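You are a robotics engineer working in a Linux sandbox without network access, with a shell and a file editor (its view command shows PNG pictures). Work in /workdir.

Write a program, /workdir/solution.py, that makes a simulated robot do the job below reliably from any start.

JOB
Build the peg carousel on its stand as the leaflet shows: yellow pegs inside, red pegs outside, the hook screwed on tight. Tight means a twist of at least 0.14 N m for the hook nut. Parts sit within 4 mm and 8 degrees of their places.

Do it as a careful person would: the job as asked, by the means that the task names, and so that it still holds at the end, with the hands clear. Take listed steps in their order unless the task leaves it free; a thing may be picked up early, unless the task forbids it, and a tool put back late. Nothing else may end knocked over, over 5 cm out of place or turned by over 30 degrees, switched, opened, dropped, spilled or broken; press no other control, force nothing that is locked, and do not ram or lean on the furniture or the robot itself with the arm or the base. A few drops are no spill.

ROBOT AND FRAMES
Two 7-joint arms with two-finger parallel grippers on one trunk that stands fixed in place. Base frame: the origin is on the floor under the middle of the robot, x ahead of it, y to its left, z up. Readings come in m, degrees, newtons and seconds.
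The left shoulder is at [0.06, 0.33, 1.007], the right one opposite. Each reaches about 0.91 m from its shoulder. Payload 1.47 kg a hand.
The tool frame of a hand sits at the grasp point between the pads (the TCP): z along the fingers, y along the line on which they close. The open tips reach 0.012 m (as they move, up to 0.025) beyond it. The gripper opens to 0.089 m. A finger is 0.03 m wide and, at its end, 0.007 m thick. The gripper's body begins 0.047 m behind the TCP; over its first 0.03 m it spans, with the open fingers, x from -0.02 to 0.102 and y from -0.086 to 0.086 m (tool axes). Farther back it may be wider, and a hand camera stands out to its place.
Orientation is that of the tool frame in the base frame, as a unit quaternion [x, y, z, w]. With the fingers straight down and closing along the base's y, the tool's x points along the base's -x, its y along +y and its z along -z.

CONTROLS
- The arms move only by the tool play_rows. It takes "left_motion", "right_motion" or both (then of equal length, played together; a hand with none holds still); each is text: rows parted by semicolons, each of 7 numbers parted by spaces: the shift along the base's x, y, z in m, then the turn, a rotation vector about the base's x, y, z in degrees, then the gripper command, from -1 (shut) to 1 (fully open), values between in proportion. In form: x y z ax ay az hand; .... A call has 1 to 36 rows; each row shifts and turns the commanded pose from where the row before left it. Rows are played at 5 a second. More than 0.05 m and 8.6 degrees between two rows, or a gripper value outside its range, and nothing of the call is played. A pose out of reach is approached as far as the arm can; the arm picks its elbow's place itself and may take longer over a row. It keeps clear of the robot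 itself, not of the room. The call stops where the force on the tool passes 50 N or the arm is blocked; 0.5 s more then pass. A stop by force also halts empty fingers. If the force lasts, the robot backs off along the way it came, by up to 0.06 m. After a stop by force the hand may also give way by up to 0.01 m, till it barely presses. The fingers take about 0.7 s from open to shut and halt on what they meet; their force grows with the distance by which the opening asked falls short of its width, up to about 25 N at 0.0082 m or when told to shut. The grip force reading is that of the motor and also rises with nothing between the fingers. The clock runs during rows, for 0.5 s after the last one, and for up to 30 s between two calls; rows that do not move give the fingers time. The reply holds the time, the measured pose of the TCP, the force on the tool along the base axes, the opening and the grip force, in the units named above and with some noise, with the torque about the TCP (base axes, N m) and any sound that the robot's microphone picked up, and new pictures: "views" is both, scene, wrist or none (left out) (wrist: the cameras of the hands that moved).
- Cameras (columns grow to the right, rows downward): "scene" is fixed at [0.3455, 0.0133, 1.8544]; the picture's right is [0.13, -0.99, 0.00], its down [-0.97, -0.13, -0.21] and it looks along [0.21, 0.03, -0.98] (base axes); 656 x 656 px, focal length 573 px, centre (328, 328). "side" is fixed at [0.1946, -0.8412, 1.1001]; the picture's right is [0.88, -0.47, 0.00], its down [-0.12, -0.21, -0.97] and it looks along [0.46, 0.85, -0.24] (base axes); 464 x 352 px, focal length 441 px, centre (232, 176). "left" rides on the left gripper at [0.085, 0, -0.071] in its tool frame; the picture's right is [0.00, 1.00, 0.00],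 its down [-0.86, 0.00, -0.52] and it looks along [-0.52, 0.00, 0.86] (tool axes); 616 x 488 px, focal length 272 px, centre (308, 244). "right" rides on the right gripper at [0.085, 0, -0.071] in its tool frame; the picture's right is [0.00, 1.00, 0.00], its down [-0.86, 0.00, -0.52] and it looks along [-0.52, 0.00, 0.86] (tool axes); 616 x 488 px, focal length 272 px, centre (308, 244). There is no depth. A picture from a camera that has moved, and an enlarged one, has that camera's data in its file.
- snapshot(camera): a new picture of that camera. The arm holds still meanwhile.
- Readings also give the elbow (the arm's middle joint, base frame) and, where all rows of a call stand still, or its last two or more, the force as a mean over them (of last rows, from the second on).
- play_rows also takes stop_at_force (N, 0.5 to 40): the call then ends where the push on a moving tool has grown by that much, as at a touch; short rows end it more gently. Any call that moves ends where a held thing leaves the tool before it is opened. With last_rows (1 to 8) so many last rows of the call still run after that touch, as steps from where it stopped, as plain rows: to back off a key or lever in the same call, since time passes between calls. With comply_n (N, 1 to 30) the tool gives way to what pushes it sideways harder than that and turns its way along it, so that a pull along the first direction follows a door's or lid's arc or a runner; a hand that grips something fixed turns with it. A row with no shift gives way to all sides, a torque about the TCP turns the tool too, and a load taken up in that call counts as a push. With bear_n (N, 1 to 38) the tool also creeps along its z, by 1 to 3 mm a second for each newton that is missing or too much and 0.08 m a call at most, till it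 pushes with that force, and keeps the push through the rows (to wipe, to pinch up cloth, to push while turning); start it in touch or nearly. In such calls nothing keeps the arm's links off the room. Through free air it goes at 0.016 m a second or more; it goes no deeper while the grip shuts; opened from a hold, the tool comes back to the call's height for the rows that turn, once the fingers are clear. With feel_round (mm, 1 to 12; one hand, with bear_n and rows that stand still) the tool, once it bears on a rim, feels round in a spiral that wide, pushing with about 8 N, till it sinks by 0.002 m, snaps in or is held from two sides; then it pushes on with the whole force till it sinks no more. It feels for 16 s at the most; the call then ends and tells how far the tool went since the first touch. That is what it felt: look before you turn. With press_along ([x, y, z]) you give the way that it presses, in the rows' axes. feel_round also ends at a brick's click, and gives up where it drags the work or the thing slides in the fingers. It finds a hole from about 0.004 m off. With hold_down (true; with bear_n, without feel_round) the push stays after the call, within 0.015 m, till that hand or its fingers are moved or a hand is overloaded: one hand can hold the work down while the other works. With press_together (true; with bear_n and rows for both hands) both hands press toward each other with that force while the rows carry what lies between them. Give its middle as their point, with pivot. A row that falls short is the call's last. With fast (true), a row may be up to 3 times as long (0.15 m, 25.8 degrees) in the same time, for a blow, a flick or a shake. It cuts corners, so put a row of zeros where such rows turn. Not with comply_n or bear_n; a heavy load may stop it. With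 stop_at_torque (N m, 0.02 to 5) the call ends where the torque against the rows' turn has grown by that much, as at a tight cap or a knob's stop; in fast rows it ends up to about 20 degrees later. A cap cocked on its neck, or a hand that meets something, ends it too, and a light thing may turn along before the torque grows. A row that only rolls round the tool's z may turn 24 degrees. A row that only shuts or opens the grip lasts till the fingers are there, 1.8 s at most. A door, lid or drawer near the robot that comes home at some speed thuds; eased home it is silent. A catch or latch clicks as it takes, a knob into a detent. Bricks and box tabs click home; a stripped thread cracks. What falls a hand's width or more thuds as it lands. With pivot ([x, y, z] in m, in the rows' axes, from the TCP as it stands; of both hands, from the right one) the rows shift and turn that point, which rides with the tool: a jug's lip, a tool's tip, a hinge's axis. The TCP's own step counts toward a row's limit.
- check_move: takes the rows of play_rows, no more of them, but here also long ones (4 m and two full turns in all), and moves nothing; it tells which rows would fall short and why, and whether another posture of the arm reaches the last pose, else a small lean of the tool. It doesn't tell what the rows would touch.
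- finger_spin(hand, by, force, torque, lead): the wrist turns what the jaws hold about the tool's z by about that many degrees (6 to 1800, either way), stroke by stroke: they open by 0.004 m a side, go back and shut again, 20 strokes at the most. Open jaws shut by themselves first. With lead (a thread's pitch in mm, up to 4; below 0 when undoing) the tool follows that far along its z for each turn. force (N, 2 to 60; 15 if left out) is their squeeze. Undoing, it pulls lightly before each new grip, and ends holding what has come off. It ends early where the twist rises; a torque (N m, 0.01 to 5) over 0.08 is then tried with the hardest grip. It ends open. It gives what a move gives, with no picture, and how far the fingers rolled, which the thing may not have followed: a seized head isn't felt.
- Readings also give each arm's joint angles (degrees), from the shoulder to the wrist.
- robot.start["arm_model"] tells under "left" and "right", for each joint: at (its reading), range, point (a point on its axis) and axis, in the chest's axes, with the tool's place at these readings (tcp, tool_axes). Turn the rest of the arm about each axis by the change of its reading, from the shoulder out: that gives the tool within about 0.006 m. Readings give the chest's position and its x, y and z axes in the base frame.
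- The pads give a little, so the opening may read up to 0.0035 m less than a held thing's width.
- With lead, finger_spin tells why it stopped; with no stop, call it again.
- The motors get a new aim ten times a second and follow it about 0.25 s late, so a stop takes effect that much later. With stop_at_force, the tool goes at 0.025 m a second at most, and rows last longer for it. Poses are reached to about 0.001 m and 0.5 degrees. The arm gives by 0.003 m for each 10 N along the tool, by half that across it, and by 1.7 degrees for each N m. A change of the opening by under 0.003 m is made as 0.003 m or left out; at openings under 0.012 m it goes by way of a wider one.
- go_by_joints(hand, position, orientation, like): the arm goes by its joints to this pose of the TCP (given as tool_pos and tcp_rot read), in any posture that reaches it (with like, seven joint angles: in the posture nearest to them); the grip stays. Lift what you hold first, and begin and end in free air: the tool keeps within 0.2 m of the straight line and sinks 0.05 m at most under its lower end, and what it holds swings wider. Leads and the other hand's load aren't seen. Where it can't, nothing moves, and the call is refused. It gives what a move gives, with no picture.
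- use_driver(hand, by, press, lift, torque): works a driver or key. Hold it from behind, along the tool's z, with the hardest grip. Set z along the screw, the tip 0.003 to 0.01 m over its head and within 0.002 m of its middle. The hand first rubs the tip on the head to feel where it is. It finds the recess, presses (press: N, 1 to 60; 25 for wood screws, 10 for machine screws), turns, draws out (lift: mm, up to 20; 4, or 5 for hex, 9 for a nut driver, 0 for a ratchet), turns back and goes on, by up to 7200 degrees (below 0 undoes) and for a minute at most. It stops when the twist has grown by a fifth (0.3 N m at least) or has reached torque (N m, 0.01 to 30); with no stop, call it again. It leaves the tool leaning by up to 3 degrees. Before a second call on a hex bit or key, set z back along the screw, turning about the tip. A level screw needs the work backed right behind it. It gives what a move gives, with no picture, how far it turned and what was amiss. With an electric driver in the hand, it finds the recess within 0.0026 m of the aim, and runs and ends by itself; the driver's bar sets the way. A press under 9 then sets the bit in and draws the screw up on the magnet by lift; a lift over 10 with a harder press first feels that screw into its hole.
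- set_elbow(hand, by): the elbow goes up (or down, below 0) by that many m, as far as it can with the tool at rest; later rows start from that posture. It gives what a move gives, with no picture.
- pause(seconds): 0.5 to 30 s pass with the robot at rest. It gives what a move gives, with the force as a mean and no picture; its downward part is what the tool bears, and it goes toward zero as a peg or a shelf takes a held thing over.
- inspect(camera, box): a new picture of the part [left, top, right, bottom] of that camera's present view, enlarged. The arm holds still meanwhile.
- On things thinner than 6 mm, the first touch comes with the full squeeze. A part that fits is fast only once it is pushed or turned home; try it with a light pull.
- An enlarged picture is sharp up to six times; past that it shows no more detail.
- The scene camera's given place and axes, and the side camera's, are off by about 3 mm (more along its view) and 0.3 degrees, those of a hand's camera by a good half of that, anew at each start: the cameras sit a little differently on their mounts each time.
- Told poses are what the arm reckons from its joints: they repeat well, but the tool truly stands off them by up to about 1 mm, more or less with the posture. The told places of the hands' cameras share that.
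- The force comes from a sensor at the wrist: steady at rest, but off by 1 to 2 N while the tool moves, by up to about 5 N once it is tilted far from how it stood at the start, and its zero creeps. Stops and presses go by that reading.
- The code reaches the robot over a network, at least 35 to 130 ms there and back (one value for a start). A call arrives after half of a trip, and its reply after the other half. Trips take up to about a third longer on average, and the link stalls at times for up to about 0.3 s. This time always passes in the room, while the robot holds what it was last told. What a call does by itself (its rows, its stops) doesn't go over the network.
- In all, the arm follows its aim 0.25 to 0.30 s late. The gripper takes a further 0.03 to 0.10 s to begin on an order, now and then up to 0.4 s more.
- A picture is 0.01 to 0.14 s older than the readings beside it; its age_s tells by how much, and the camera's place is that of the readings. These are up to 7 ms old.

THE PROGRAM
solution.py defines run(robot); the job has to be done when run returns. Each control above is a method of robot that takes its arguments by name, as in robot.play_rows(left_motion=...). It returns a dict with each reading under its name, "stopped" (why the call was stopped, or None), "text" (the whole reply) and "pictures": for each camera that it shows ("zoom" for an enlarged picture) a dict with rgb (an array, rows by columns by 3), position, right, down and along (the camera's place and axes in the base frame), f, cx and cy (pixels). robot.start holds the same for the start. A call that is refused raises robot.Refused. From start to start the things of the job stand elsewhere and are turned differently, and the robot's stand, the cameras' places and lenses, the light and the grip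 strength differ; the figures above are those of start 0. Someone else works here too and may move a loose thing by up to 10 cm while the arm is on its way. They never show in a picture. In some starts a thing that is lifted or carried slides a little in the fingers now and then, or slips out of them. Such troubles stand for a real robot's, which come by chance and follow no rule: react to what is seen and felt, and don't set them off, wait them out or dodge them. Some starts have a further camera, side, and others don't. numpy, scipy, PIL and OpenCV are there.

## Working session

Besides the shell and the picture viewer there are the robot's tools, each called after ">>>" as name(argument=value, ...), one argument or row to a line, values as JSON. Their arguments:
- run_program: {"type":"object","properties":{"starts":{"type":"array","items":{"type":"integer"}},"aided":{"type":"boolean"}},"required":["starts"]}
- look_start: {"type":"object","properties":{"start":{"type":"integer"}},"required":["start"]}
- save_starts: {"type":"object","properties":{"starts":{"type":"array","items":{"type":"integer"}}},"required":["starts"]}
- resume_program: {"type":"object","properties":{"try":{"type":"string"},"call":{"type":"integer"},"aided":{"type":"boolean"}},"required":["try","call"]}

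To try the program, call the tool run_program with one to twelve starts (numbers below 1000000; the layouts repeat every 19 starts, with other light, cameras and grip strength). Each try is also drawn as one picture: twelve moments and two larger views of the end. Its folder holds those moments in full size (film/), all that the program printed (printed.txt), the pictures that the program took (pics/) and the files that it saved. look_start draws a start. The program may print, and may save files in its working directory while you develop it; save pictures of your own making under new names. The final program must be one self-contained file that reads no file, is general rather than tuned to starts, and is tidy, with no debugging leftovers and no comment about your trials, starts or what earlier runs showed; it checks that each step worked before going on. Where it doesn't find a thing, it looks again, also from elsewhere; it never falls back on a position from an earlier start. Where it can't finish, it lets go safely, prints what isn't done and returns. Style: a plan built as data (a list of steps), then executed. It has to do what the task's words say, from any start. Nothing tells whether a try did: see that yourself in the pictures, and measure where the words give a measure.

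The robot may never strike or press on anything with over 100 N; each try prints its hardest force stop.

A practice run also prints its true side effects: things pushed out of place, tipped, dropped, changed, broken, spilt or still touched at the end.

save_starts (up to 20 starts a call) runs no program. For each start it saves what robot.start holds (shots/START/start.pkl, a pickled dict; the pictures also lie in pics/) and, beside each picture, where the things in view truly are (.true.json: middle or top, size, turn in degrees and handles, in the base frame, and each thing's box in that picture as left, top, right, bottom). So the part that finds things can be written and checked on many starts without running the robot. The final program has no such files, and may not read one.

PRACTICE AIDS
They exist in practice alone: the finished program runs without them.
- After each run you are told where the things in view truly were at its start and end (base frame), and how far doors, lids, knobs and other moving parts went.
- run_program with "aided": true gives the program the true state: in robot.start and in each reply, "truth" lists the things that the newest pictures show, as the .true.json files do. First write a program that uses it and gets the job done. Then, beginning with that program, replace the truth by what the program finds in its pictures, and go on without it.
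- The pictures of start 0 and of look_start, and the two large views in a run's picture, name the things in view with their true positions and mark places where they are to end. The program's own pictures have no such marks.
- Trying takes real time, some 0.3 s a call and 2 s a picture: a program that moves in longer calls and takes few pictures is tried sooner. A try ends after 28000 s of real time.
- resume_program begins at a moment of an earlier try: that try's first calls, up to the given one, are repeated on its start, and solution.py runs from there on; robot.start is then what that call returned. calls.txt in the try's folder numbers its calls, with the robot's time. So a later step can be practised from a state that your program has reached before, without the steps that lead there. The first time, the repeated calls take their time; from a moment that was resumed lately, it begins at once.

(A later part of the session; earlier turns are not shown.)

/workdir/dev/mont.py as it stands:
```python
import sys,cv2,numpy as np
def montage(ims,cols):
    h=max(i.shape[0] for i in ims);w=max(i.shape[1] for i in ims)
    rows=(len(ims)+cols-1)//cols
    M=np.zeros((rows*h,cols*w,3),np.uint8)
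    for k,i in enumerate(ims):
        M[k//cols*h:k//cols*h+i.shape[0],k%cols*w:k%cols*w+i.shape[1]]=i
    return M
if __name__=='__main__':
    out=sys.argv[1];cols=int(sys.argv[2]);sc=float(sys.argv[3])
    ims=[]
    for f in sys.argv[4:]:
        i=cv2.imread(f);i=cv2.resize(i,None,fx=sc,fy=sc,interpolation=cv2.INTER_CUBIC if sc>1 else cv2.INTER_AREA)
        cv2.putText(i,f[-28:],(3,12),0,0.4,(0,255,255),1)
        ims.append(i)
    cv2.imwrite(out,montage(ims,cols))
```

View /workdir/dev/m0.png

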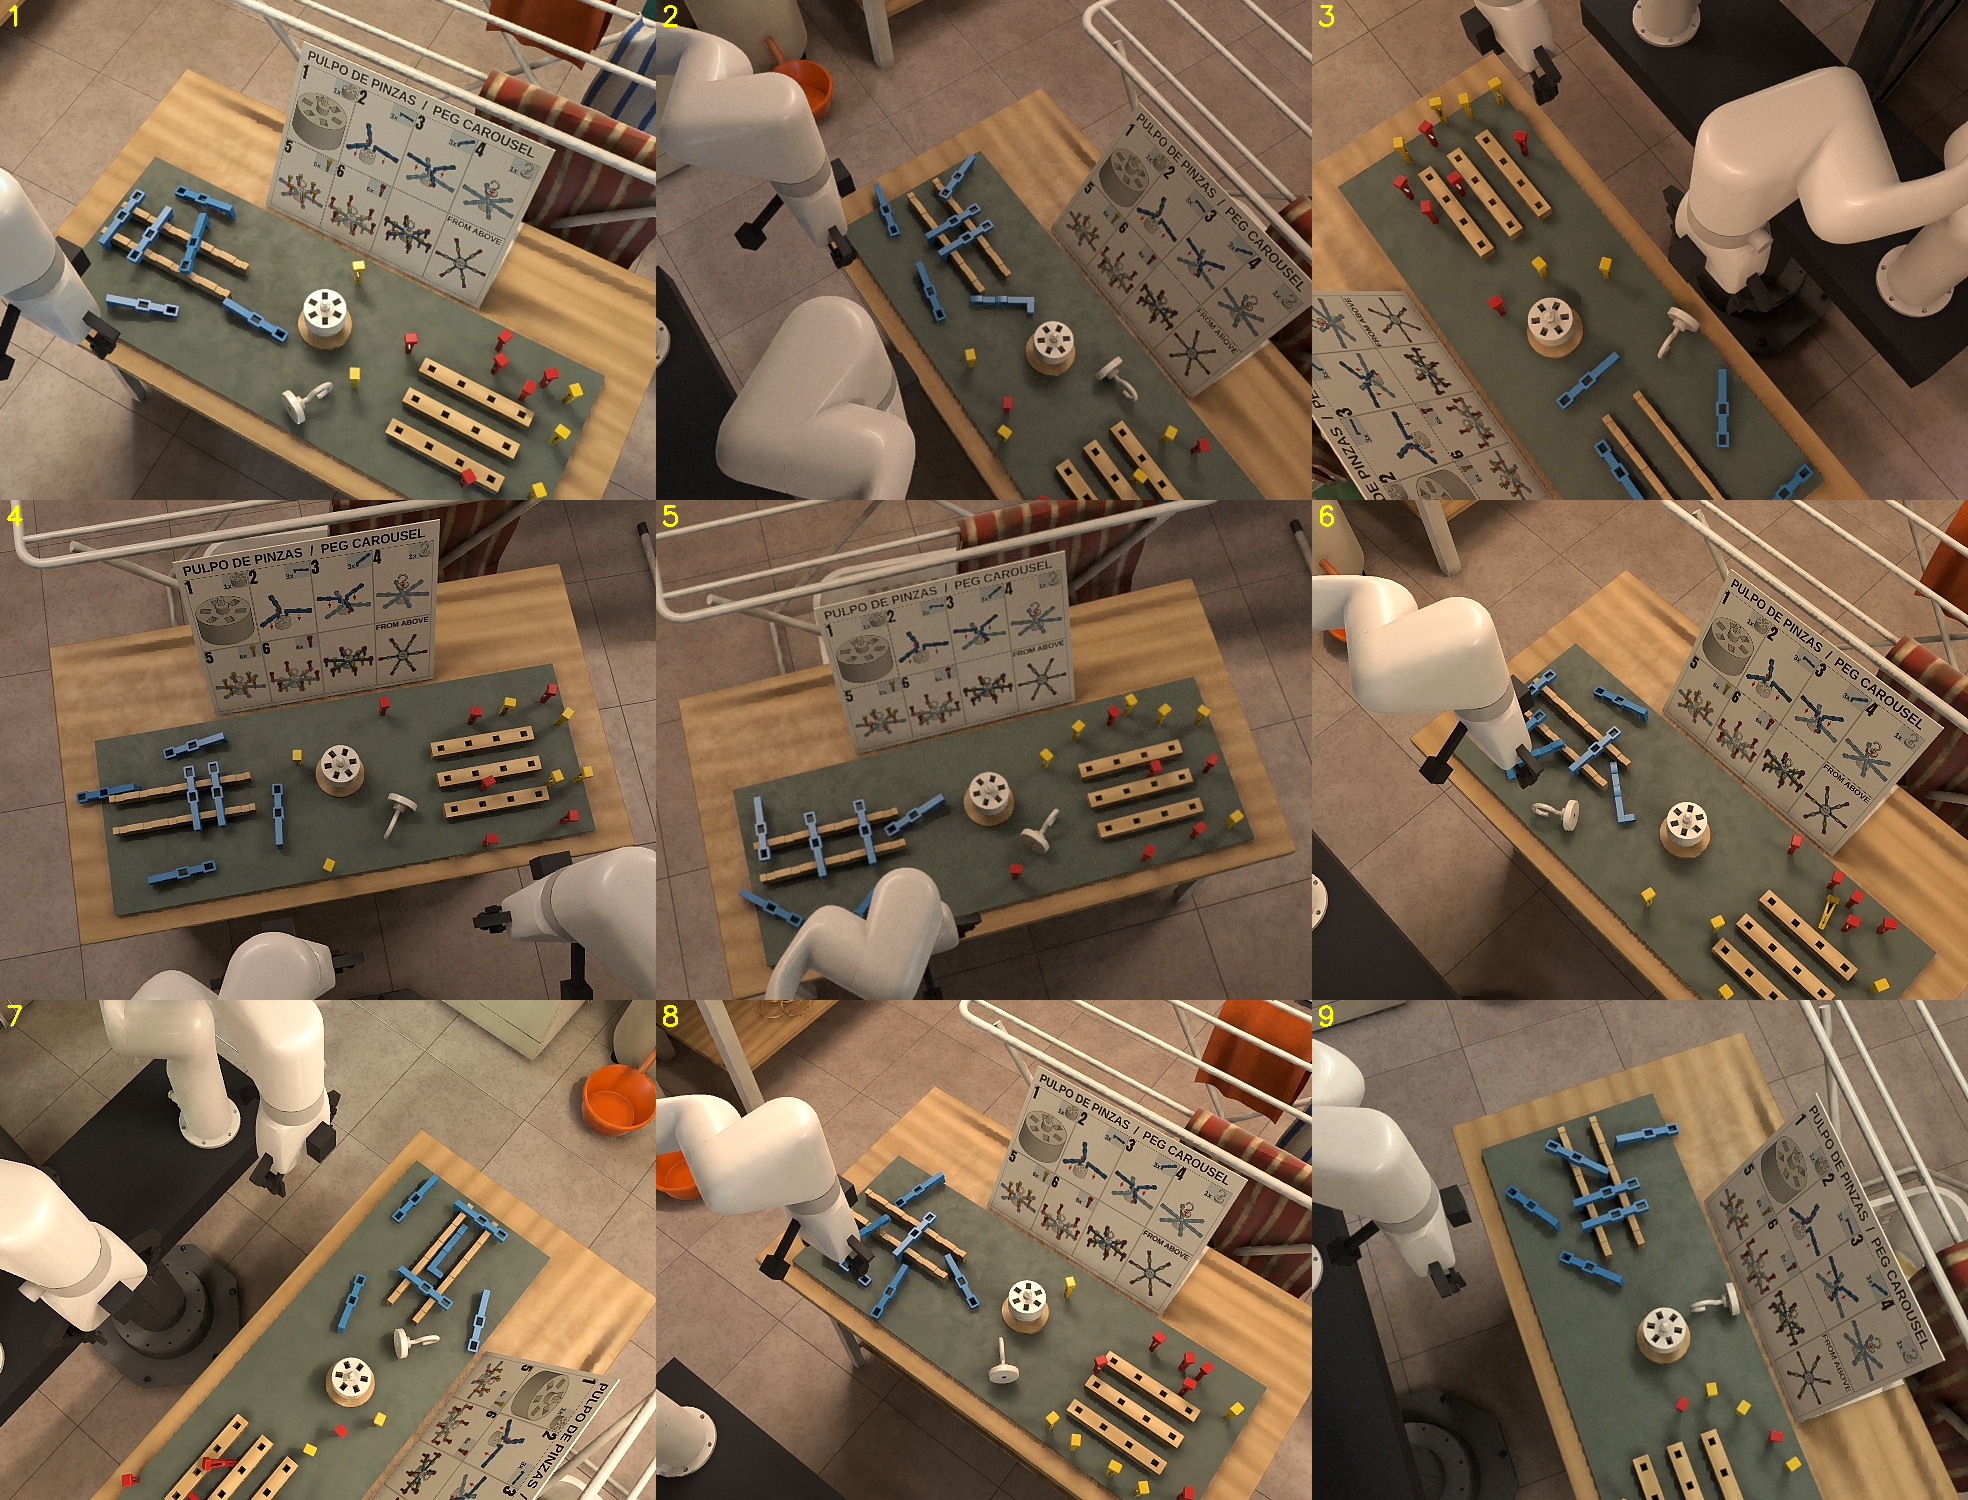

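View /workdir/dev/m1.png

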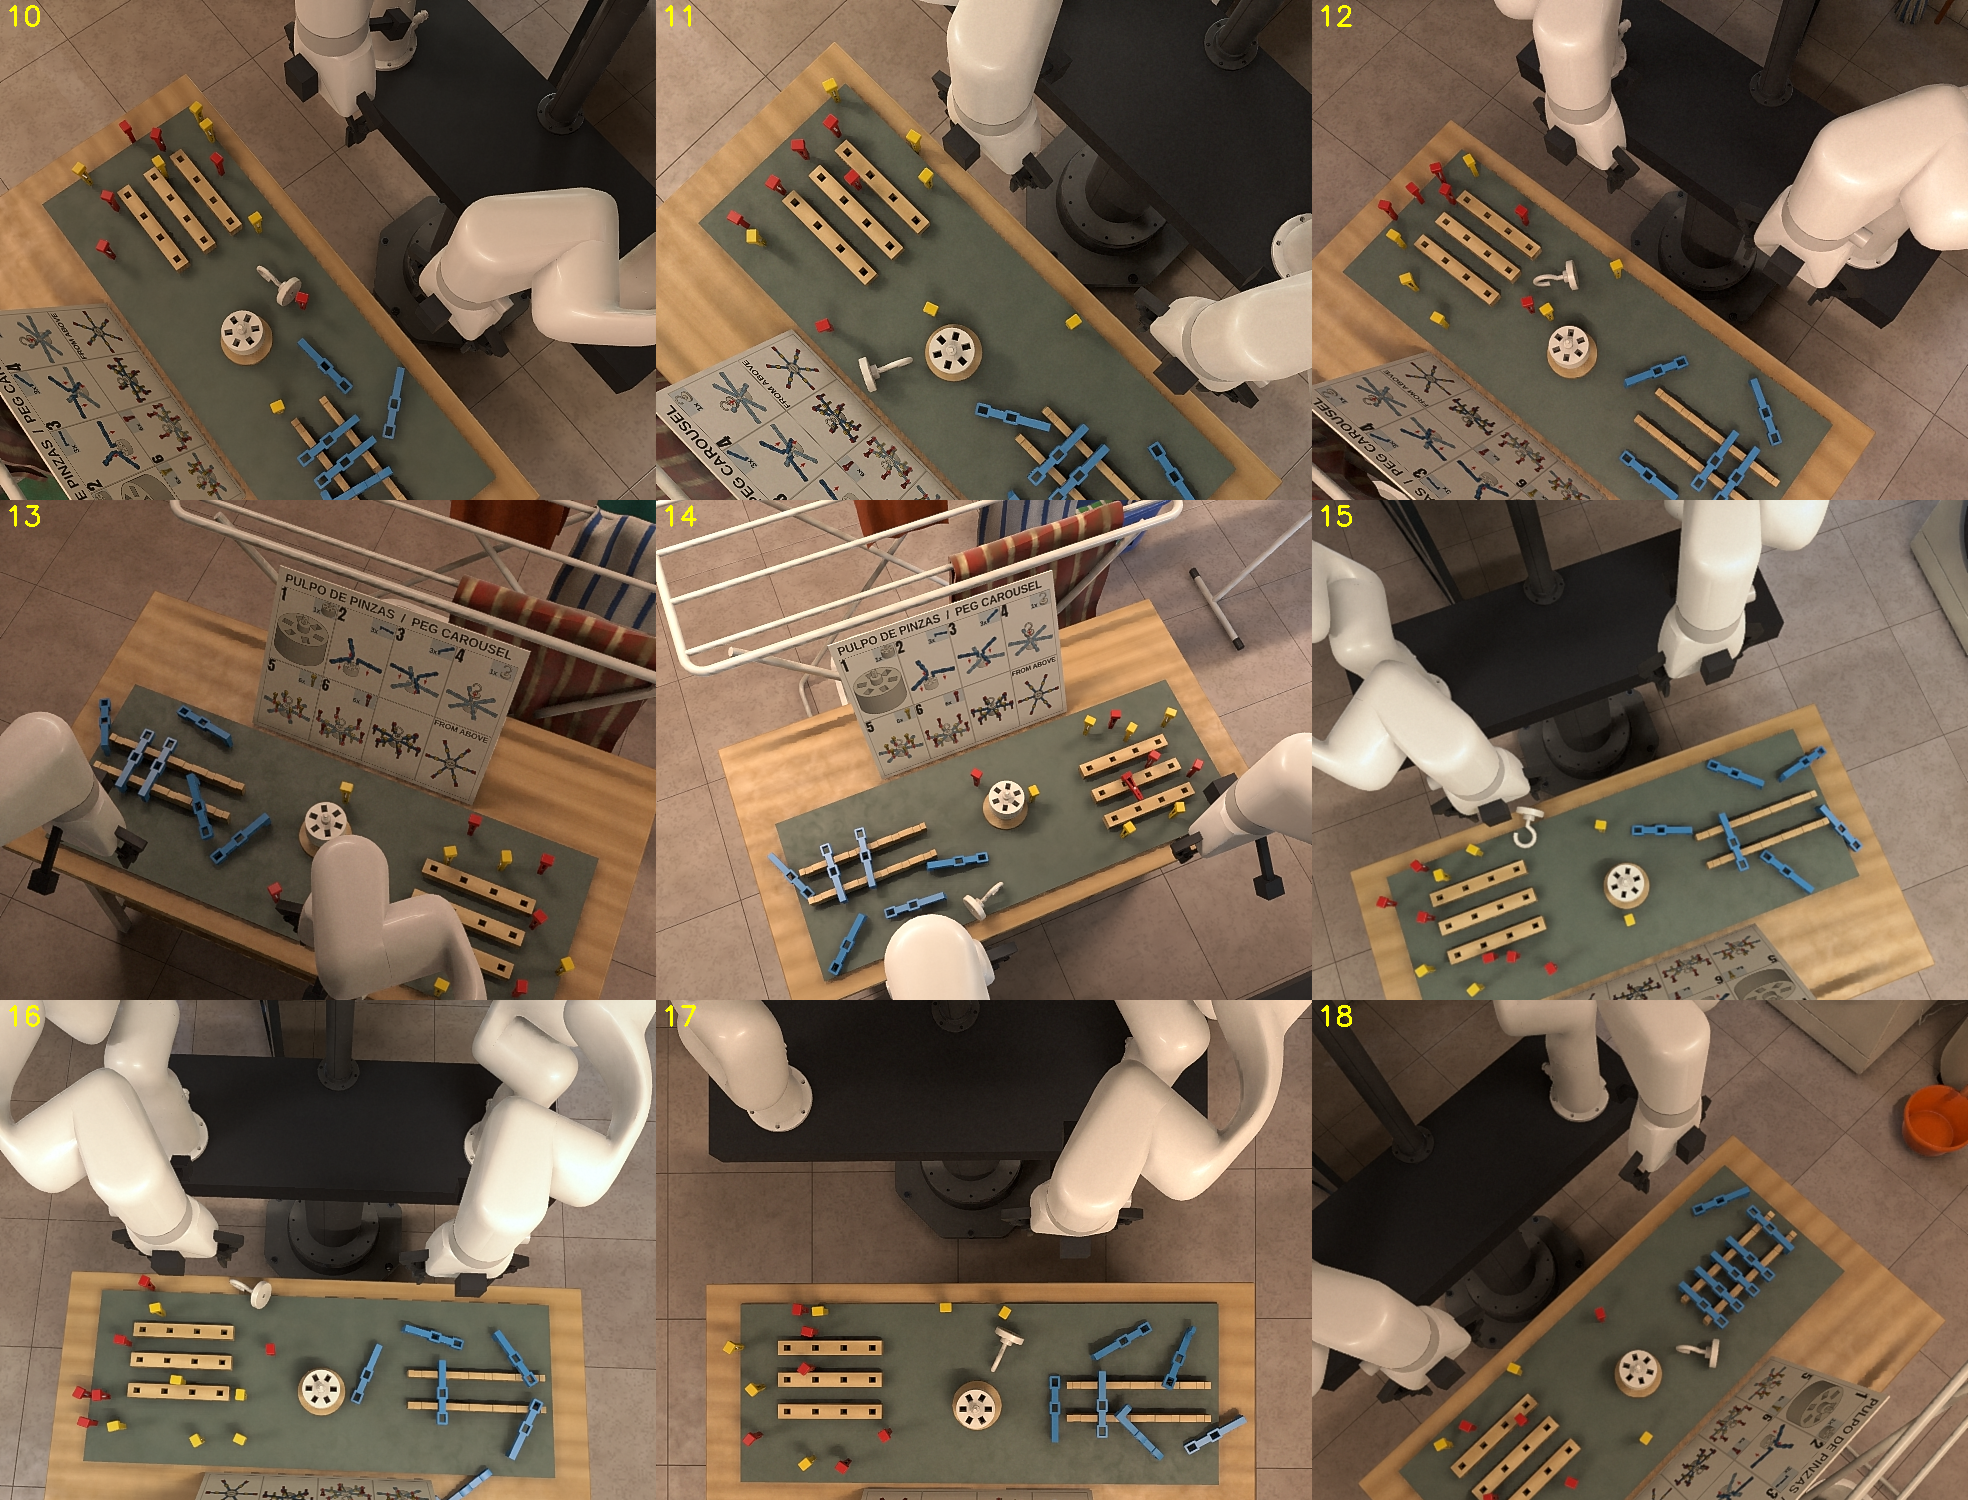

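```bash
cd /workdir; python3 - <<'E'
import json,glob,pickle,numpy as np
for s in range(19):
    T={}
    for f in glob.glob(f'shots/{s}/pics/*.true.json'):
        for t in json.load(open(f))['things']:
            T[(t['name'],tuple(t['centre']))]=t
    d=pickle.load(open(f'shots/{s}/start.pkl','rb'))
    sc=d['pictures']['scene']
    print('==',s,'L',d['left_tool_pos'],d['left_tcp_rot'],'R',d['right_tool_pos'],d['right_tcp_rot'],'chest',d['chest position'],'scene',sc['position'],sc['f'],sc['rgb'].shape,'side' in d['pictures'],d['pictures']['left']['f'],d['pictures']['left']['rgb'].shape)
    pe=[t for k,t in T.items() if k[0]=='hanging peg']
    print('  pegs',len(pe),'z',sorted(set(t['centre'][2] for t in pe)),'x',min(t['centre'][0] for t in pe),max(t['centre'][0] for t in pe),'y',min(t['centre'][1] for t in pe),max(t['centre'][1] for t in pe),[(t['centre'],t['yaw'],t['tilt']) for t in pe if t['tilt']])
    print('  arms',[(t['centre'],t['yaw'],t['tilt']) for k,t in T.items() if k[0]=='carousel arm'])
    for k,t in T.items():
        if k[0] not in('hanging peg','carousel arm'): print('  ',t)
E
```

```text
== 0 L [0.429, 0.1729, 1.0609] [0.001, 1.0, 0.0, -0.001] R [0.3713, -0.1245, 1.0762] [0.0, 1.0, 0.0, 0.0] chest [0.0001, 0.0, 1.0069] scene [0.3455 0.0133 1.8544] 573.1 (656, 656, 3) True 271.6 (488, 616, 3)
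  pegs 10 z [0.77, 0.779] x 0.485 0.744 y -0.43 -0.034 []
  arms [([0.788, 0.211, 0.756], 65.0, 11), ([0.531, 0.239, 0.754], 161.0, 14), ([0.712, 0.311, 0.771], 6.0, 0), ([0.675, 0.258, 0.768], 0.0, 0), ([0.613, 0.421, 0.756], 172.0, 11), ([0.626, 0.107, 0.756], 12.0, 11)]
== 1 L [0.4032, 0.2264, 1.0893] [0.001, 1.0, 0.0, -0.001] R [0.459, -0.6576, 1.1024] [0.0, 1.0, 0.0, 0.0] chest [-0.0003, 0.0001, 1.0069] scene [ 0.2324 -0.2124  1.9221] 769.4 (656, 656, 3) True 271.6 (488, 616, 3)
  pegs 10 z [0.779] x 0.552 0.782 y -0.371 0.032 []
  arms [([0.675, 0.44, 0.768], 0.0, 0), ([0.671, 0.376, 0.771], -179.0, 0), ([0.781, 0.34, 0.756], 91.0, 11), ([0.557, 0.321, 0.756], -68.0, 11), ([0.694, 0.3, 0.771], -163.0, 13), ([0.627, 0.145, 0.756], -90.0, 11)]
== 2 L [0.4384, 0.147, 1.0451] [-0.001, 1.0, -0.001, -0.002] R [0.3609, -0.1532, 1.1211] [0.001, 1.0, 0.0, 0.0] chest [0.0, -0.0, 1.007] scene [ 0.3638 -0.3588  1.8435] 637.6 (656, 656, 3) True 271.6 (488, 616, 3)
  pegs 10 z [0.757, 0.779] x 0.506 0.745 y -0.506 -0.049 [([0.519, -0.349, 0.757], 176.0, 84)]
  arms [([0.739, 0.283, 0.769], -154.0, 4), ([0.564, 0.112, 0.756], -101.0, 11), ([0.675, 0.202, 0.768], 0.0, 0), ([0.675, 0.158, 0.768], 0.0, 0), ([0.587, 0.31, 0.751], -103.0, 6), ([0.659, 0.012, 0.758], 145.0, 90)]
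== 3 L [0.4212, 0.1918, 1.0778] [0.0, 1.0, 0.0, 0.0] R [0.4276, -0.1776, 1.0577] [0.0, 1.0, 0.0, 0.0] chest [-0.0001, -0.0, 1.0069] scene [0.6641 0.3745 1.8205] 693.9 (656, 656, 3) True 271.6 (488, 616, 3)
  pegs 10 z [0.779] x 0.409 0.636 y -0.394 0.016 []
  arms [([0.679, 0.394, 0.756], 99.0, 11), ([0.571, 0.445, 0.751], -85.0, 6), ([0.465, 0.455, 0.756], -176.0, 11), ([0.634, 0.287, 0.756], -92.0, 11), ([0.449, 0.299, 0.756], 52.0, 11), ([0.584, 0.14, 0.756], 3.0, 11)]
== 4 L [0.3546, 0.1661, 1.1004] [0.0, 1.0, 0.0, 0.0] R [0.3691, -0.1299, 1.1238] [0.0, 1.0, 0.001, 0.0] chest [-0.0001, -0.0001, 1.0071] scene [0.3695 0.1173 1.8994] 641.8 (656, 656, 3) True 271.6 (488, 616, 3)
  pegs 10 z [0.779] x 0.505 0.782 y -0.386 0.112 []
  arms [([0.547, 0.35, 0.756], -85.0, 11), ([0.718, 0.463, 0.752], 87.0, 15), ([0.777, 0.293, 0.756], 95.0, 11), ([0.675, 0.308, 0.768], 0.0, 0), ([0.675, 0.264, 0.768], 0.0, 0), ([0.619, 0.164, 0.756], -7.0, 11)]
== 5 L [0.4106, 0.2138, 1.0429] [-0.001, 1.0, -0.001, 0.0] R [0.459, -0.6577, 1.0566] [0.0, 1.0, 0.0, 0.0] chest [-0.0001, -0.0, 1.0071] scene [0.1766 0.1939 2.2809] 898.1 (656, 656, 3) True 271.6 (488, 616, 3)
  pegs 10 z [0.779, 0.78] x 0.525 0.785 y -0.361 0.032 [([0.653, -0.256, 0.78], 1.0, 1)]
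  arms [([0.728, 0.439, 0.767], 176.0, 2), ([0.591, 0.454, 0.751], -131.0, 6), ([0.675, 0.352, 0.768], 0.0, 0), ([0.536, 0.312, 0.756], 128.0, 11), ([0.675, 0.264, 0.768], 0.0, 0), ([0.688, 0.172, 0.756], 106.0, 11)]
== 6 L [0.4449, 0.1275, 1.0477] [0.0, 1.0, 0.0, 0.0] R [0.3379, -0.619, 1.0529] [0.0, 1.0, 0.0, 0.001] chest [-0.0002, -0.0001, 1.007] scene [ 0.2637 -0.3165  1.8787] 683.0 (656, 656, 3) True 271.6 (488, 616, 3)
  pegs 10 z [0.779] x 0.459 0.737 y -0.47 -0.102 []
  arms [([0.625, 0.34, 0.768], 0.0, 0), ([0.735, 0.209, 0.756], 101.0, 11), ([0.538, 0.229, 0.77], -27.0, 84), ([0.552, 0.285, 0.769], 1.0, 4), ([0.625, 0.164, 0.768], 0.0, 0), ([0.609, 0.075, 0.758], 53.0, 90)]
== 7 L [0.3957, 0.2407, 1.0709] [0.0, 1.0, 0.0, 0.0] R [0.3854, -0.0705, 1.1422] [0.0, 1.0, 0.0, 0.0] chest [-0.0, 0.0001, 1.007] scene [ 0.7071 -0.0741  1.8412] 599.1 (656, 656, 3) True 271.6 (488, 616, 3)
  pegs 10 z [0.756, 0.757, 0.769, 0.779] x 0.451 0.747 y -0.311 0.066 [([0.674, -0.188, 0.756], 4.0, 86), ([0.747, -0.23, 0.756], -81.0, 86), ([0.546, -0.167, 0.769], 119.0, 58), ([0.68, -0.231, 0.757], -132.0, 84)]
  arms [([0.625, 0.49, 0.768], 0.0, 0), ([0.5, 0.455, 0.756], -95.0, 11), ([0.741, 0.334, 0.756], -65.0, 11), ([0.62, 0.411, 0.758], 91.0, 90), ([0.625, 0.314, 0.768], 0.0, 0), ([0.537, 0.206, 0.756], 109.0, 11)]
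== 8 L [0.4151, 0.2039, 1.042] [0.0, 1.0, 0.0, 0.0] R [0.3411, -0.6154, 1.0901] [0.0, 1.0, 0.0, 0.0] chest [-0.0001, 0.0001, 1.007] scene [ 0.1475 -0.2734  1.8713] 648.7 (656, 656, 3) True 271.6 (488, 616, 3)
  pegs 10 z [0.779] x 0.465 0.712 y -0.422 -0.053 []
  arms [([0.574, 0.352, 0.778], -28.0, 104), ([0.723, 0.325, 0.756], 162.0, 11), ([0.496, 0.328, 0.756], -90.0, 11), ([0.625, 0.258, 0.768], 0.0, 0), ([0.507, 0.22, 0.756], -173.0, 11), ([0.605, 0.127, 0.756], -114.0, 11)]
== 9 L [0.3724, 0.121, 1.084] [-0.001, 1.0, 0.0, 0.0] R [0.3438, -0.6127, 1.0844] [-0.001, 1.0, 0.0, 0.0] chest [0.0001, 0.0, 1.0069] scene [ 0.4983 -0.266   1.9525] 733.0 (656, 656, 3) True 271.6 (488, 616, 3)
  pegs 10 z [0.779] x 0.449 0.741 y -0.44 -0.126 []
  arms [([0.597, 0.335, 0.77], 135.0, 13), ([0.731, 0.346, 0.754], -1.0, 12), ([0.499, 0.282, 0.756], 120.0, 11), ([0.625, 0.258, 0.768], 0.0, 0), ([0.625, 0.214, 0.768], 0.0, 0), ([0.557, 0.142, 0.756], 133.0, 11)]
== 10 L [0.4179, 0.1993, 1.0366] [0.0, 1.0, 0.0, 0.001] R [0.3811, -0.0869, 1.1212] [0.0, 1.0, 0.001, -0.001] chest [-0.0, -0.0001, 1.0071] scene [0.6775 0.2861 1.8564] 655.9 (656, 656, 3) True 271.6 (488, 616, 3)
  pegs 10 z [0.77, 0.779] x 0.454 0.729 y -0.455 0.123 []
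  arms [([0.608, 0.424, 0.752], 110.0, 15), ([0.633, 0.295, 0.78], 172.0, 83), ([0.5, 0.231, 0.756], 40.0, 11), ([0.625, 0.258, 0.768], 0.0, 0), ([0.625, 0.214, 0.768], 0.0, 0), ([0.555, 0.108, 0.756], 97.0, 11)]
== 11 L [0.3944, 0.2431, 1.0443] [-0.001, 1.0, 0.0, 0.0] R [0.3843, -0.0753, 1.0643] [-0.001, 1.0, 0.0, 0.0] chest [0.0001, 0.0001, 1.0071] scene [0.5841 0.1187 1.87  ] 705.0 (656, 656, 3) True 271.6 (488, 616, 3)
  pegs 10 z [0.77, 0.779] x 0.388 0.691 y -0.354 0.138 []
  arms [([0.575, 0.44, 0.768], 0.0, 0), ([0.475, 0.419, 0.756], -103.0, 11), ([0.676, 0.314, 0.756], 85.0, 11), ([0.575, 0.308, 0.768], 0.0, 0), ([0.575, 0.264, 0.768], 0.0, 0), ([0.585, 0.179, 0.756], -59.0, 11)]
== 12 L [0.3799, 0.264, 1.1296] [0.0, 1.0, 0.0, 0.002] R [0.389, -0.0481, 1.0633] [0.0, 1.0, 0.0, 0.0] chest [-0.0001, 0.0, 1.0072] scene [0.7108 0.2943 1.8684] 633.1 (656, 656, 3) True 271.6 (488, 616, 3)
  pegs 10 z [0.779] x 0.413 0.663 y -0.381 0.01 []
  arms [([0.629, 0.482, 0.752], 75.0, 15), ([0.575, 0.396, 0.768], 0.0, 0), ([0.575, 0.352, 0.768], 0.0, 0), ([0.665, 0.283, 0.756], -91.0, 11), ([0.453, 0.369, 0.756], 58.0, 11), ([0.517, 0.179, 0.756], 151.0, 11)]
== 13 L [0.4327, 0.1653, 1.0659] [-0.001, 1.0, 0.0, 0.0] R [0.422, -0.1906, 1.0866] [0.0, 1.0, 0.001, 0.001] chest [-0.0001, -0.0002, 1.0069] scene [ 0.1278 -0.2804  2.1605] 901.2 (656, 656, 3) True 271.6 (488, 616, 3)
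  pegs 10 z [0.779] x 0.507 0.762 y -0.495 -0.029 []
  arms [([0.722, 0.384, 0.752], 31.0, 15), ([0.675, 0.296, 0.768], 0.0, 0), ([0.675, 0.252, 0.768], 0.0, 0), ([0.79, 0.219, 0.756], 76.0, 11), ([0.639, 0.152, 0.771], -140.0, 18), ([0.618, 0.067, 0.756], 152.0, 11)]
== 14 L [0.3881, 0.2524, 1.1148] [0.0, 1.0, 0.001, 0.0] R [0.4318, -0.167, 1.0462] [0.001, 1.0, -0.001, 0.001] chest [-0.0002, -0.0002, 1.0069] scene [0.3381 0.2266 1.8481] 579.3 (656, 656, 3) True 271.6 (488, 616, 3)
  pegs 10 z [0.774, 0.779] x 0.539 0.772 y -0.352 0.073 [([0.62, -0.211, 0.774], 99.0, 81)]
  arms [([0.707, 0.478, 0.751], -156.0, 6), ([0.675, 0.396, 0.768], 0.0, 0), ([0.562, 0.274, 0.756], 84.0, 11), ([0.542, 0.414, 0.756], 131.0, 11), ([0.68, 0.33, 0.771], -6.0, 0), ([0.61, 0.172, 0.756], -100.0, 11)]
== 15 L [0.3687, 0.1317, 1.1294] [0.0, 1.0, 0.0, 0.0] R [0.4214, -0.1914, 1.0441] [0.0, 1.0, 0.0, 0.001] chest [-0.0001, -0.0, 1.0069] scene [ 0.6854 -0.0724  1.875 ] 567.7 (656, 656, 3) True 271.6 (488, 616, 3)
  pegs 10 z [0.779] x 0.409 0.677 y -0.464 -0.066 []
  arms [([0.62, 0.377, 0.752], 25.0, 15), ([0.449, 0.226, 0.756], -135.0, 11), ([0.669, 0.244, 0.756], -151.0, 11), ([0.475, 0.363, 0.752], 105.0, 15), ([0.575, 0.164, 0.768], 0.0, 0), ([0.504, 0.046, 0.756], -112.0, 11)]
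== 16 L [0.427, 0.1785, 1.0503] [-0.001, 1.0, 0.0, 0.0] R [0.4174, -0.2002, 1.0673] [0.0, 1.0, 0.0, 0.0] chest [-0.0, 0.0, 1.007] scene [0.6669 0.0086 1.8544] 580.3 (656, 656, 3) True 271.6 (488, 616, 3)
  pegs 10 z [0.77, 0.779] x 0.387 0.679 y -0.448 -0.106 []
  arms [([0.637, 0.365, 0.769], 155.0, 4), ([0.468, 0.199, 0.756], 77.0, 11), ([0.507, 0.35, 0.769], 34.0, 4), ([0.745, 0.254, 0.754], 130.0, 90), ([0.575, 0.214, 0.768], 0.0, 0), ([0.542, 0.076, 0.756], -22.0, 11)]
== 17 L [0.3517, 0.1719, 1.0971] [0.0, 1.0, 0.0, 0.0] R [0.3749, -0.5777, 1.0811] [0.0, 1.0, 0.0, 0.0] chest [0.0002, -0.0, 1.007] scene [0.4888 0.0894 1.9946] 673.5 (656, 656, 3) True 271.6 (488, 616, 3)
  pegs 10 z [0.779] x 0.453 0.735 y -0.397 0.091 []
  arms [([0.515, 0.3, 0.756], 119.0, 11), ([0.68, 0.471, 0.751], -60.0, 6), ([0.541, 0.403, 0.779], -26.0, 166), ([0.675, 0.338, 0.771], 45.0, 84), ([0.625, 0.264, 0.768], 0.0, 0), ([0.637, 0.181, 0.756], 179.0, 11)]
== 18 L [0.4118, 0.2114, 1.0585] [0.0, 1.0, 0.0, 0.0] R [0.4083, -0.2166, 1.0406] [-0.001, 1.0, -0.001, -0.001] chest [0.0, 0.0002, 1.007] scene [ 0.6927 -0.1241  1.8426] 572.9 (656, 656, 3) True 271.6 (488, 616, 3)
  pegs 10 z [0.779] x 0.418 0.679 y -0.429 0.015 []
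  arms [([0.563, 0.375, 0.771], 178.0, 0), ([0.451, 0.359, 0.756], -116.0, 11), ([0.575, 0.302, 0.768], 0.0, 0), ([0.575, 0.258, 0.768], 0.0, 0), ([0.575, 0.214, 0.768], 0.0, 0), ([0.575, 0.17, 0.768], 0.0, 0)]
```

```bash
cd /workdir; cat > solution.py <<'E'
import numpy as np
def run(robot):
    for box in ([260,40,525,225],[268,60,400,150],[390,70,520,160],[265,130,395,215],[370,140,500,225],[330,240,400,310],[120,190,310,340],[430,230,600,380]):
        r=robot.inspect(camera='scene',box=box)
        p=r['pictures']['zoom']
        print(box,{k:(v if k!='rgb' else v.shape) for k,v in p.items()})
    print(r['text'])
    for box in ([280,90,450,240],[215,170,285,240],[120,160,230,220],[230,220,420,340]):
        r=robot.inspect(camera='side',box=box)
        p=r['pictures']['zoom']
        print(box,{k:(v if k!='rgb' else v.shape) for k,v in p.items()})
    r=robot.inspect(camera='left',box=[250,150,330,230])
    print(r['text'])
    print([a for a in dir(robot) if not a.startswith('_')])
E
```

```text
(no output)
```

>>> run_program(
  starts=[0],
)

```text
start 0: the program ran to its end; ended at 1 s after 13 calls; force stops 0; side effects: none; picture: runs/002_start0/film.png
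truly, at the start (base frame, m): carousel arm middle [0.788, 0.211, 0.756], turned 65.0 degrees; hanging peg middle [0.485, -0.372, 0.77], turned -31.0 degrees; hanging peg middle [0.663, -0.309, 0.779], turned 42.0 degrees; carousel arm middle [0.531, 0.239, 0.754], turned 161.0 degrees; hanging peg middle [0.718, -0.161, 0.779], turned -52.0 degrees; hanging peg middle [0.737, -0.261, 0.779], turned 159.0 degrees; carousel arm middle [0.712, 0.311, 0.771], turned 6.0 degrees; hanging peg middle [0.62, -0.43, 0.779], turned -54.0 degrees; hanging peg middle [0.523, -0.034, 0.779], turned 48.0 degrees; carousel arm middle [0.675, 0.258, 0.768], turned 0.0 degrees; hanging peg middle [0.58, -0.419, 0.779], turned -84.0 degrees; hanging peg middle [0.542, -0.294, 0.779], turned 74.0 degrees; carousel arm middle [0.613, 0.421, 0.756], turned 172.0 degrees; hanging peg middle [0.732, -0.113, 0.779], turned 92.0 degrees; hanging peg middle [0.744, -0.329, 0.779], turned -150.0 degrees; carousel arm middle [0.626, 0.107, 0.756], turned 12.0 degrees
truly, at the end (base frame, m): carousel arm middle [0.788, 0.211, 0.756], turned 65.0 degrees; hanging peg middle [0.485, -0.372, 0.77], turned -31.0 degrees; hanging peg middle [0.663, -0.309, 0.779], turned 42.0 degrees; carousel arm middle [0.531, 0.239, 0.754], turned 161.0 degrees; hanging peg middle [0.718, -0.161, 0.779], turned -52.0 degrees; hanging peg middle [0.737, -0.261, 0.779], turned 159.0 degrees; carousel arm middle [0.712, 0.311, 0.771], turned 6.0 degrees; hanging peg middle [0.62, -0.43, 0.779], turned -54.0 degrees; hanging peg middle [0.523, -0.034, 0.779], turned 48.0 degrees; carousel arm middle [0.675, 0.258, 0.768], turned 0.0 degrees; hanging peg middle [0.58, -0.419, 0.779], turned -84.0 degrees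; hanging peg middle [0.542, -0.294, 0.779], turned 74.0 degrees; carousel arm middle [0.613, 0.421, 0.756], turned 172.0 degrees; hanging peg middle [0.732, -0.113, 0.779], turned 92.0 degrees; hanging peg middle [0.744, -0.329, 0.779], turned -150.0 degrees; carousel arm middle [0.626, 0.107, 0.756], turned 12.0 degrees
-0.9697, -0.126 , -0.2095]), 'along': array([ 0.2078,  0.027 , -0.9778]), 'f': 2891.9, 'cx': 317.9, 'cy': 1112.7, 'age_s': 0.088, 'rgb': (656, 656, 3)}
[370, 140, 500, 225] {'position': array([0.3455, 0.0133, 1.8544]), 'right': array([ 0.1289, -0.9917,  0.    ]), 'down': array([-0.9697, -0.126 , -0.2095]), 'along': array([ 0.2078,  0.027 , -0.9778]), 'f': 2891.9, 'cx': -211.9, 'cy': 1062.2, 'age_s': 0.088, 'rgb': (656, 656, 3)}
[330, 240, 400, 310] {'position': array([0.3455, 0.0133, 1.8544]), 'right': array([ 0.1289, -0.9917,  0.    ]), 'down': array([-0.9697, -0.126 , -0.2095]), 'along': array([ 0.2078,  0.027 , -0.9778]), 'f': 5370.7, 'cx': -18.7, 'cy': 824.7, 'age_s': 0.088, 'rgb': (656, 656, 3)}
[120, 190, 310, 340] {'position': array([0.3455, 0.0133, 1.8544]), 'right': array([ 0.1289, -0.9917,  0.    ]), 'down': array([-0.9697, -0.126 , -0.2095]), 'along': array([ 0.2078,  0.027 , -0.9778]), 'f': 1978.7, 'cx': 718.1, 'cy': 545.5, 'age_s': 0.089, 'rgb': (656, 656, 3)}
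[430, 230, 600, 380] {'position': array([0.3455, 0.0133, 1.8544]), 'right': array([ 0.1289, -0.9917,  0.    ]), 'down': array([-0.9697, -0.126 , -0.2095]), 'along': array([ 0.2078,  0.027 , -0.9778]), 'f': 2211.5, 'cx': -393.6, 'cy': 416.8, 'age_s': 0.113, 'rgb': (656, 656, 3)}
3.86 times; it has an f, cx and cy of its own
[280, 90, 450, 240] {'position': array([ 0.1946, -0.8412,  1.1001]), 'right': array([ 0.8806, -0.4738,  0.    ]), 'down': array([-0.1151, -0.2139, -0.9701]), 'along': array([ 0.4596,  0.8543, -0.2429]), 'f': 1035.7, 'cx': -80.1, 'cy': 201.8, 'age_s': 0.109, 'rgb': (352, 464, 3)}
[215, 170, 285, 240] {'position': array([ 0.1946, -0.8412,  1.1001]), 'right': array([ 0.8806, -0.4738,  0.    ]), 'down': array([-0.1151, -0.2139, -0.9701]), 'along': array([ 0.4596,  0.8543, -0.2429]), 'f': 2219.4, 'cx': 141.5, 'cy': 30.2, 'age_s': 0.099, 'rgb': (352, 464, 3)}
[120, 160, 230, 220] {'position': array([ 0.1946, -0.8412,  1.1001]), 'right': array([ 0.8806, -0.4738,  0.    ]), 'down': array([-0.1151, -0.2139, -0.9701]), 'along': array([ 0.4596,  0.8543, -0.2429]), 'f': 1861.7, 'cx': 472.4, 'cy': 116.9, 'age_s': 0.113, 'rgb': (352, 464, 3)}
[230, 220, 420, 340] {'position': array([ 0.1946, -0.8412,  1.1001]), 'right': array([ 0.8806, -0.4738,  0.    ]), 'down': array([-0.1151, -0.2139, -0.9701]), 'along': array([ 0.4596,  0.8543, -0.2429]), 'f': 1077.8, 'cx': 4.9, 'cy': -77.8, 'age_s': 0.093, 'rgb': (352, 464, 3)}
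6.10 times; it has an f, cx and cy of its own
['Refused', 'start']
```

```bash
cd /workdir; ls runs/002_start0 runs/002_start0/pics; cat runs/002_start0/calls.txt | head; cd runs/002_start0/pics; python3 ../../../dev/mont.py ../../../dev/m0.png 2 1.3 $(ls *zoom*.png | sed -n 2,5p);  python3 ../../../dev/mont.py ../../../dev/m1.png 3 1 $(ls *zoom*.png | sed -n 6,13p)
```

```text
runs/002_start0:
calls.txt
film
film.png
pics
printed.txt
solution.py

runs/002_start0/pics:
000_left.json
000_left.png
000_right.json
000_right.png
000_scene.json
000_scene.png
000_side.json
000_side.png
001_zoom.json
001_zoom.png
002_zoom.json
002_zoom.png
003_zoom.json
003_zoom.png
004_zoom.json
004_zoom.png
005_zoom.json
005_zoom.png
006_zoom.json
006_zoom.png
007_zoom.json
007_zoom.png
008_zoom.json
008_zoom.png
009_zoom.json
009_zoom.png
010_zoom.json
010_zoom.png
011_zoom.json
011_zoom.png
012_zoom.json
012_zoom.png
013_zoom.json
013_zoom.png
1 0.1 s inspect
2 0.2 s inspect
3 0.3 s inspect
4 0.4 s inspect
5 0.5 s inspect
6 0.6 s inspect
7 0.7 s inspect
8 0.8 s inspect
9 0.9 s inspect
10 0.9 s inspect
```

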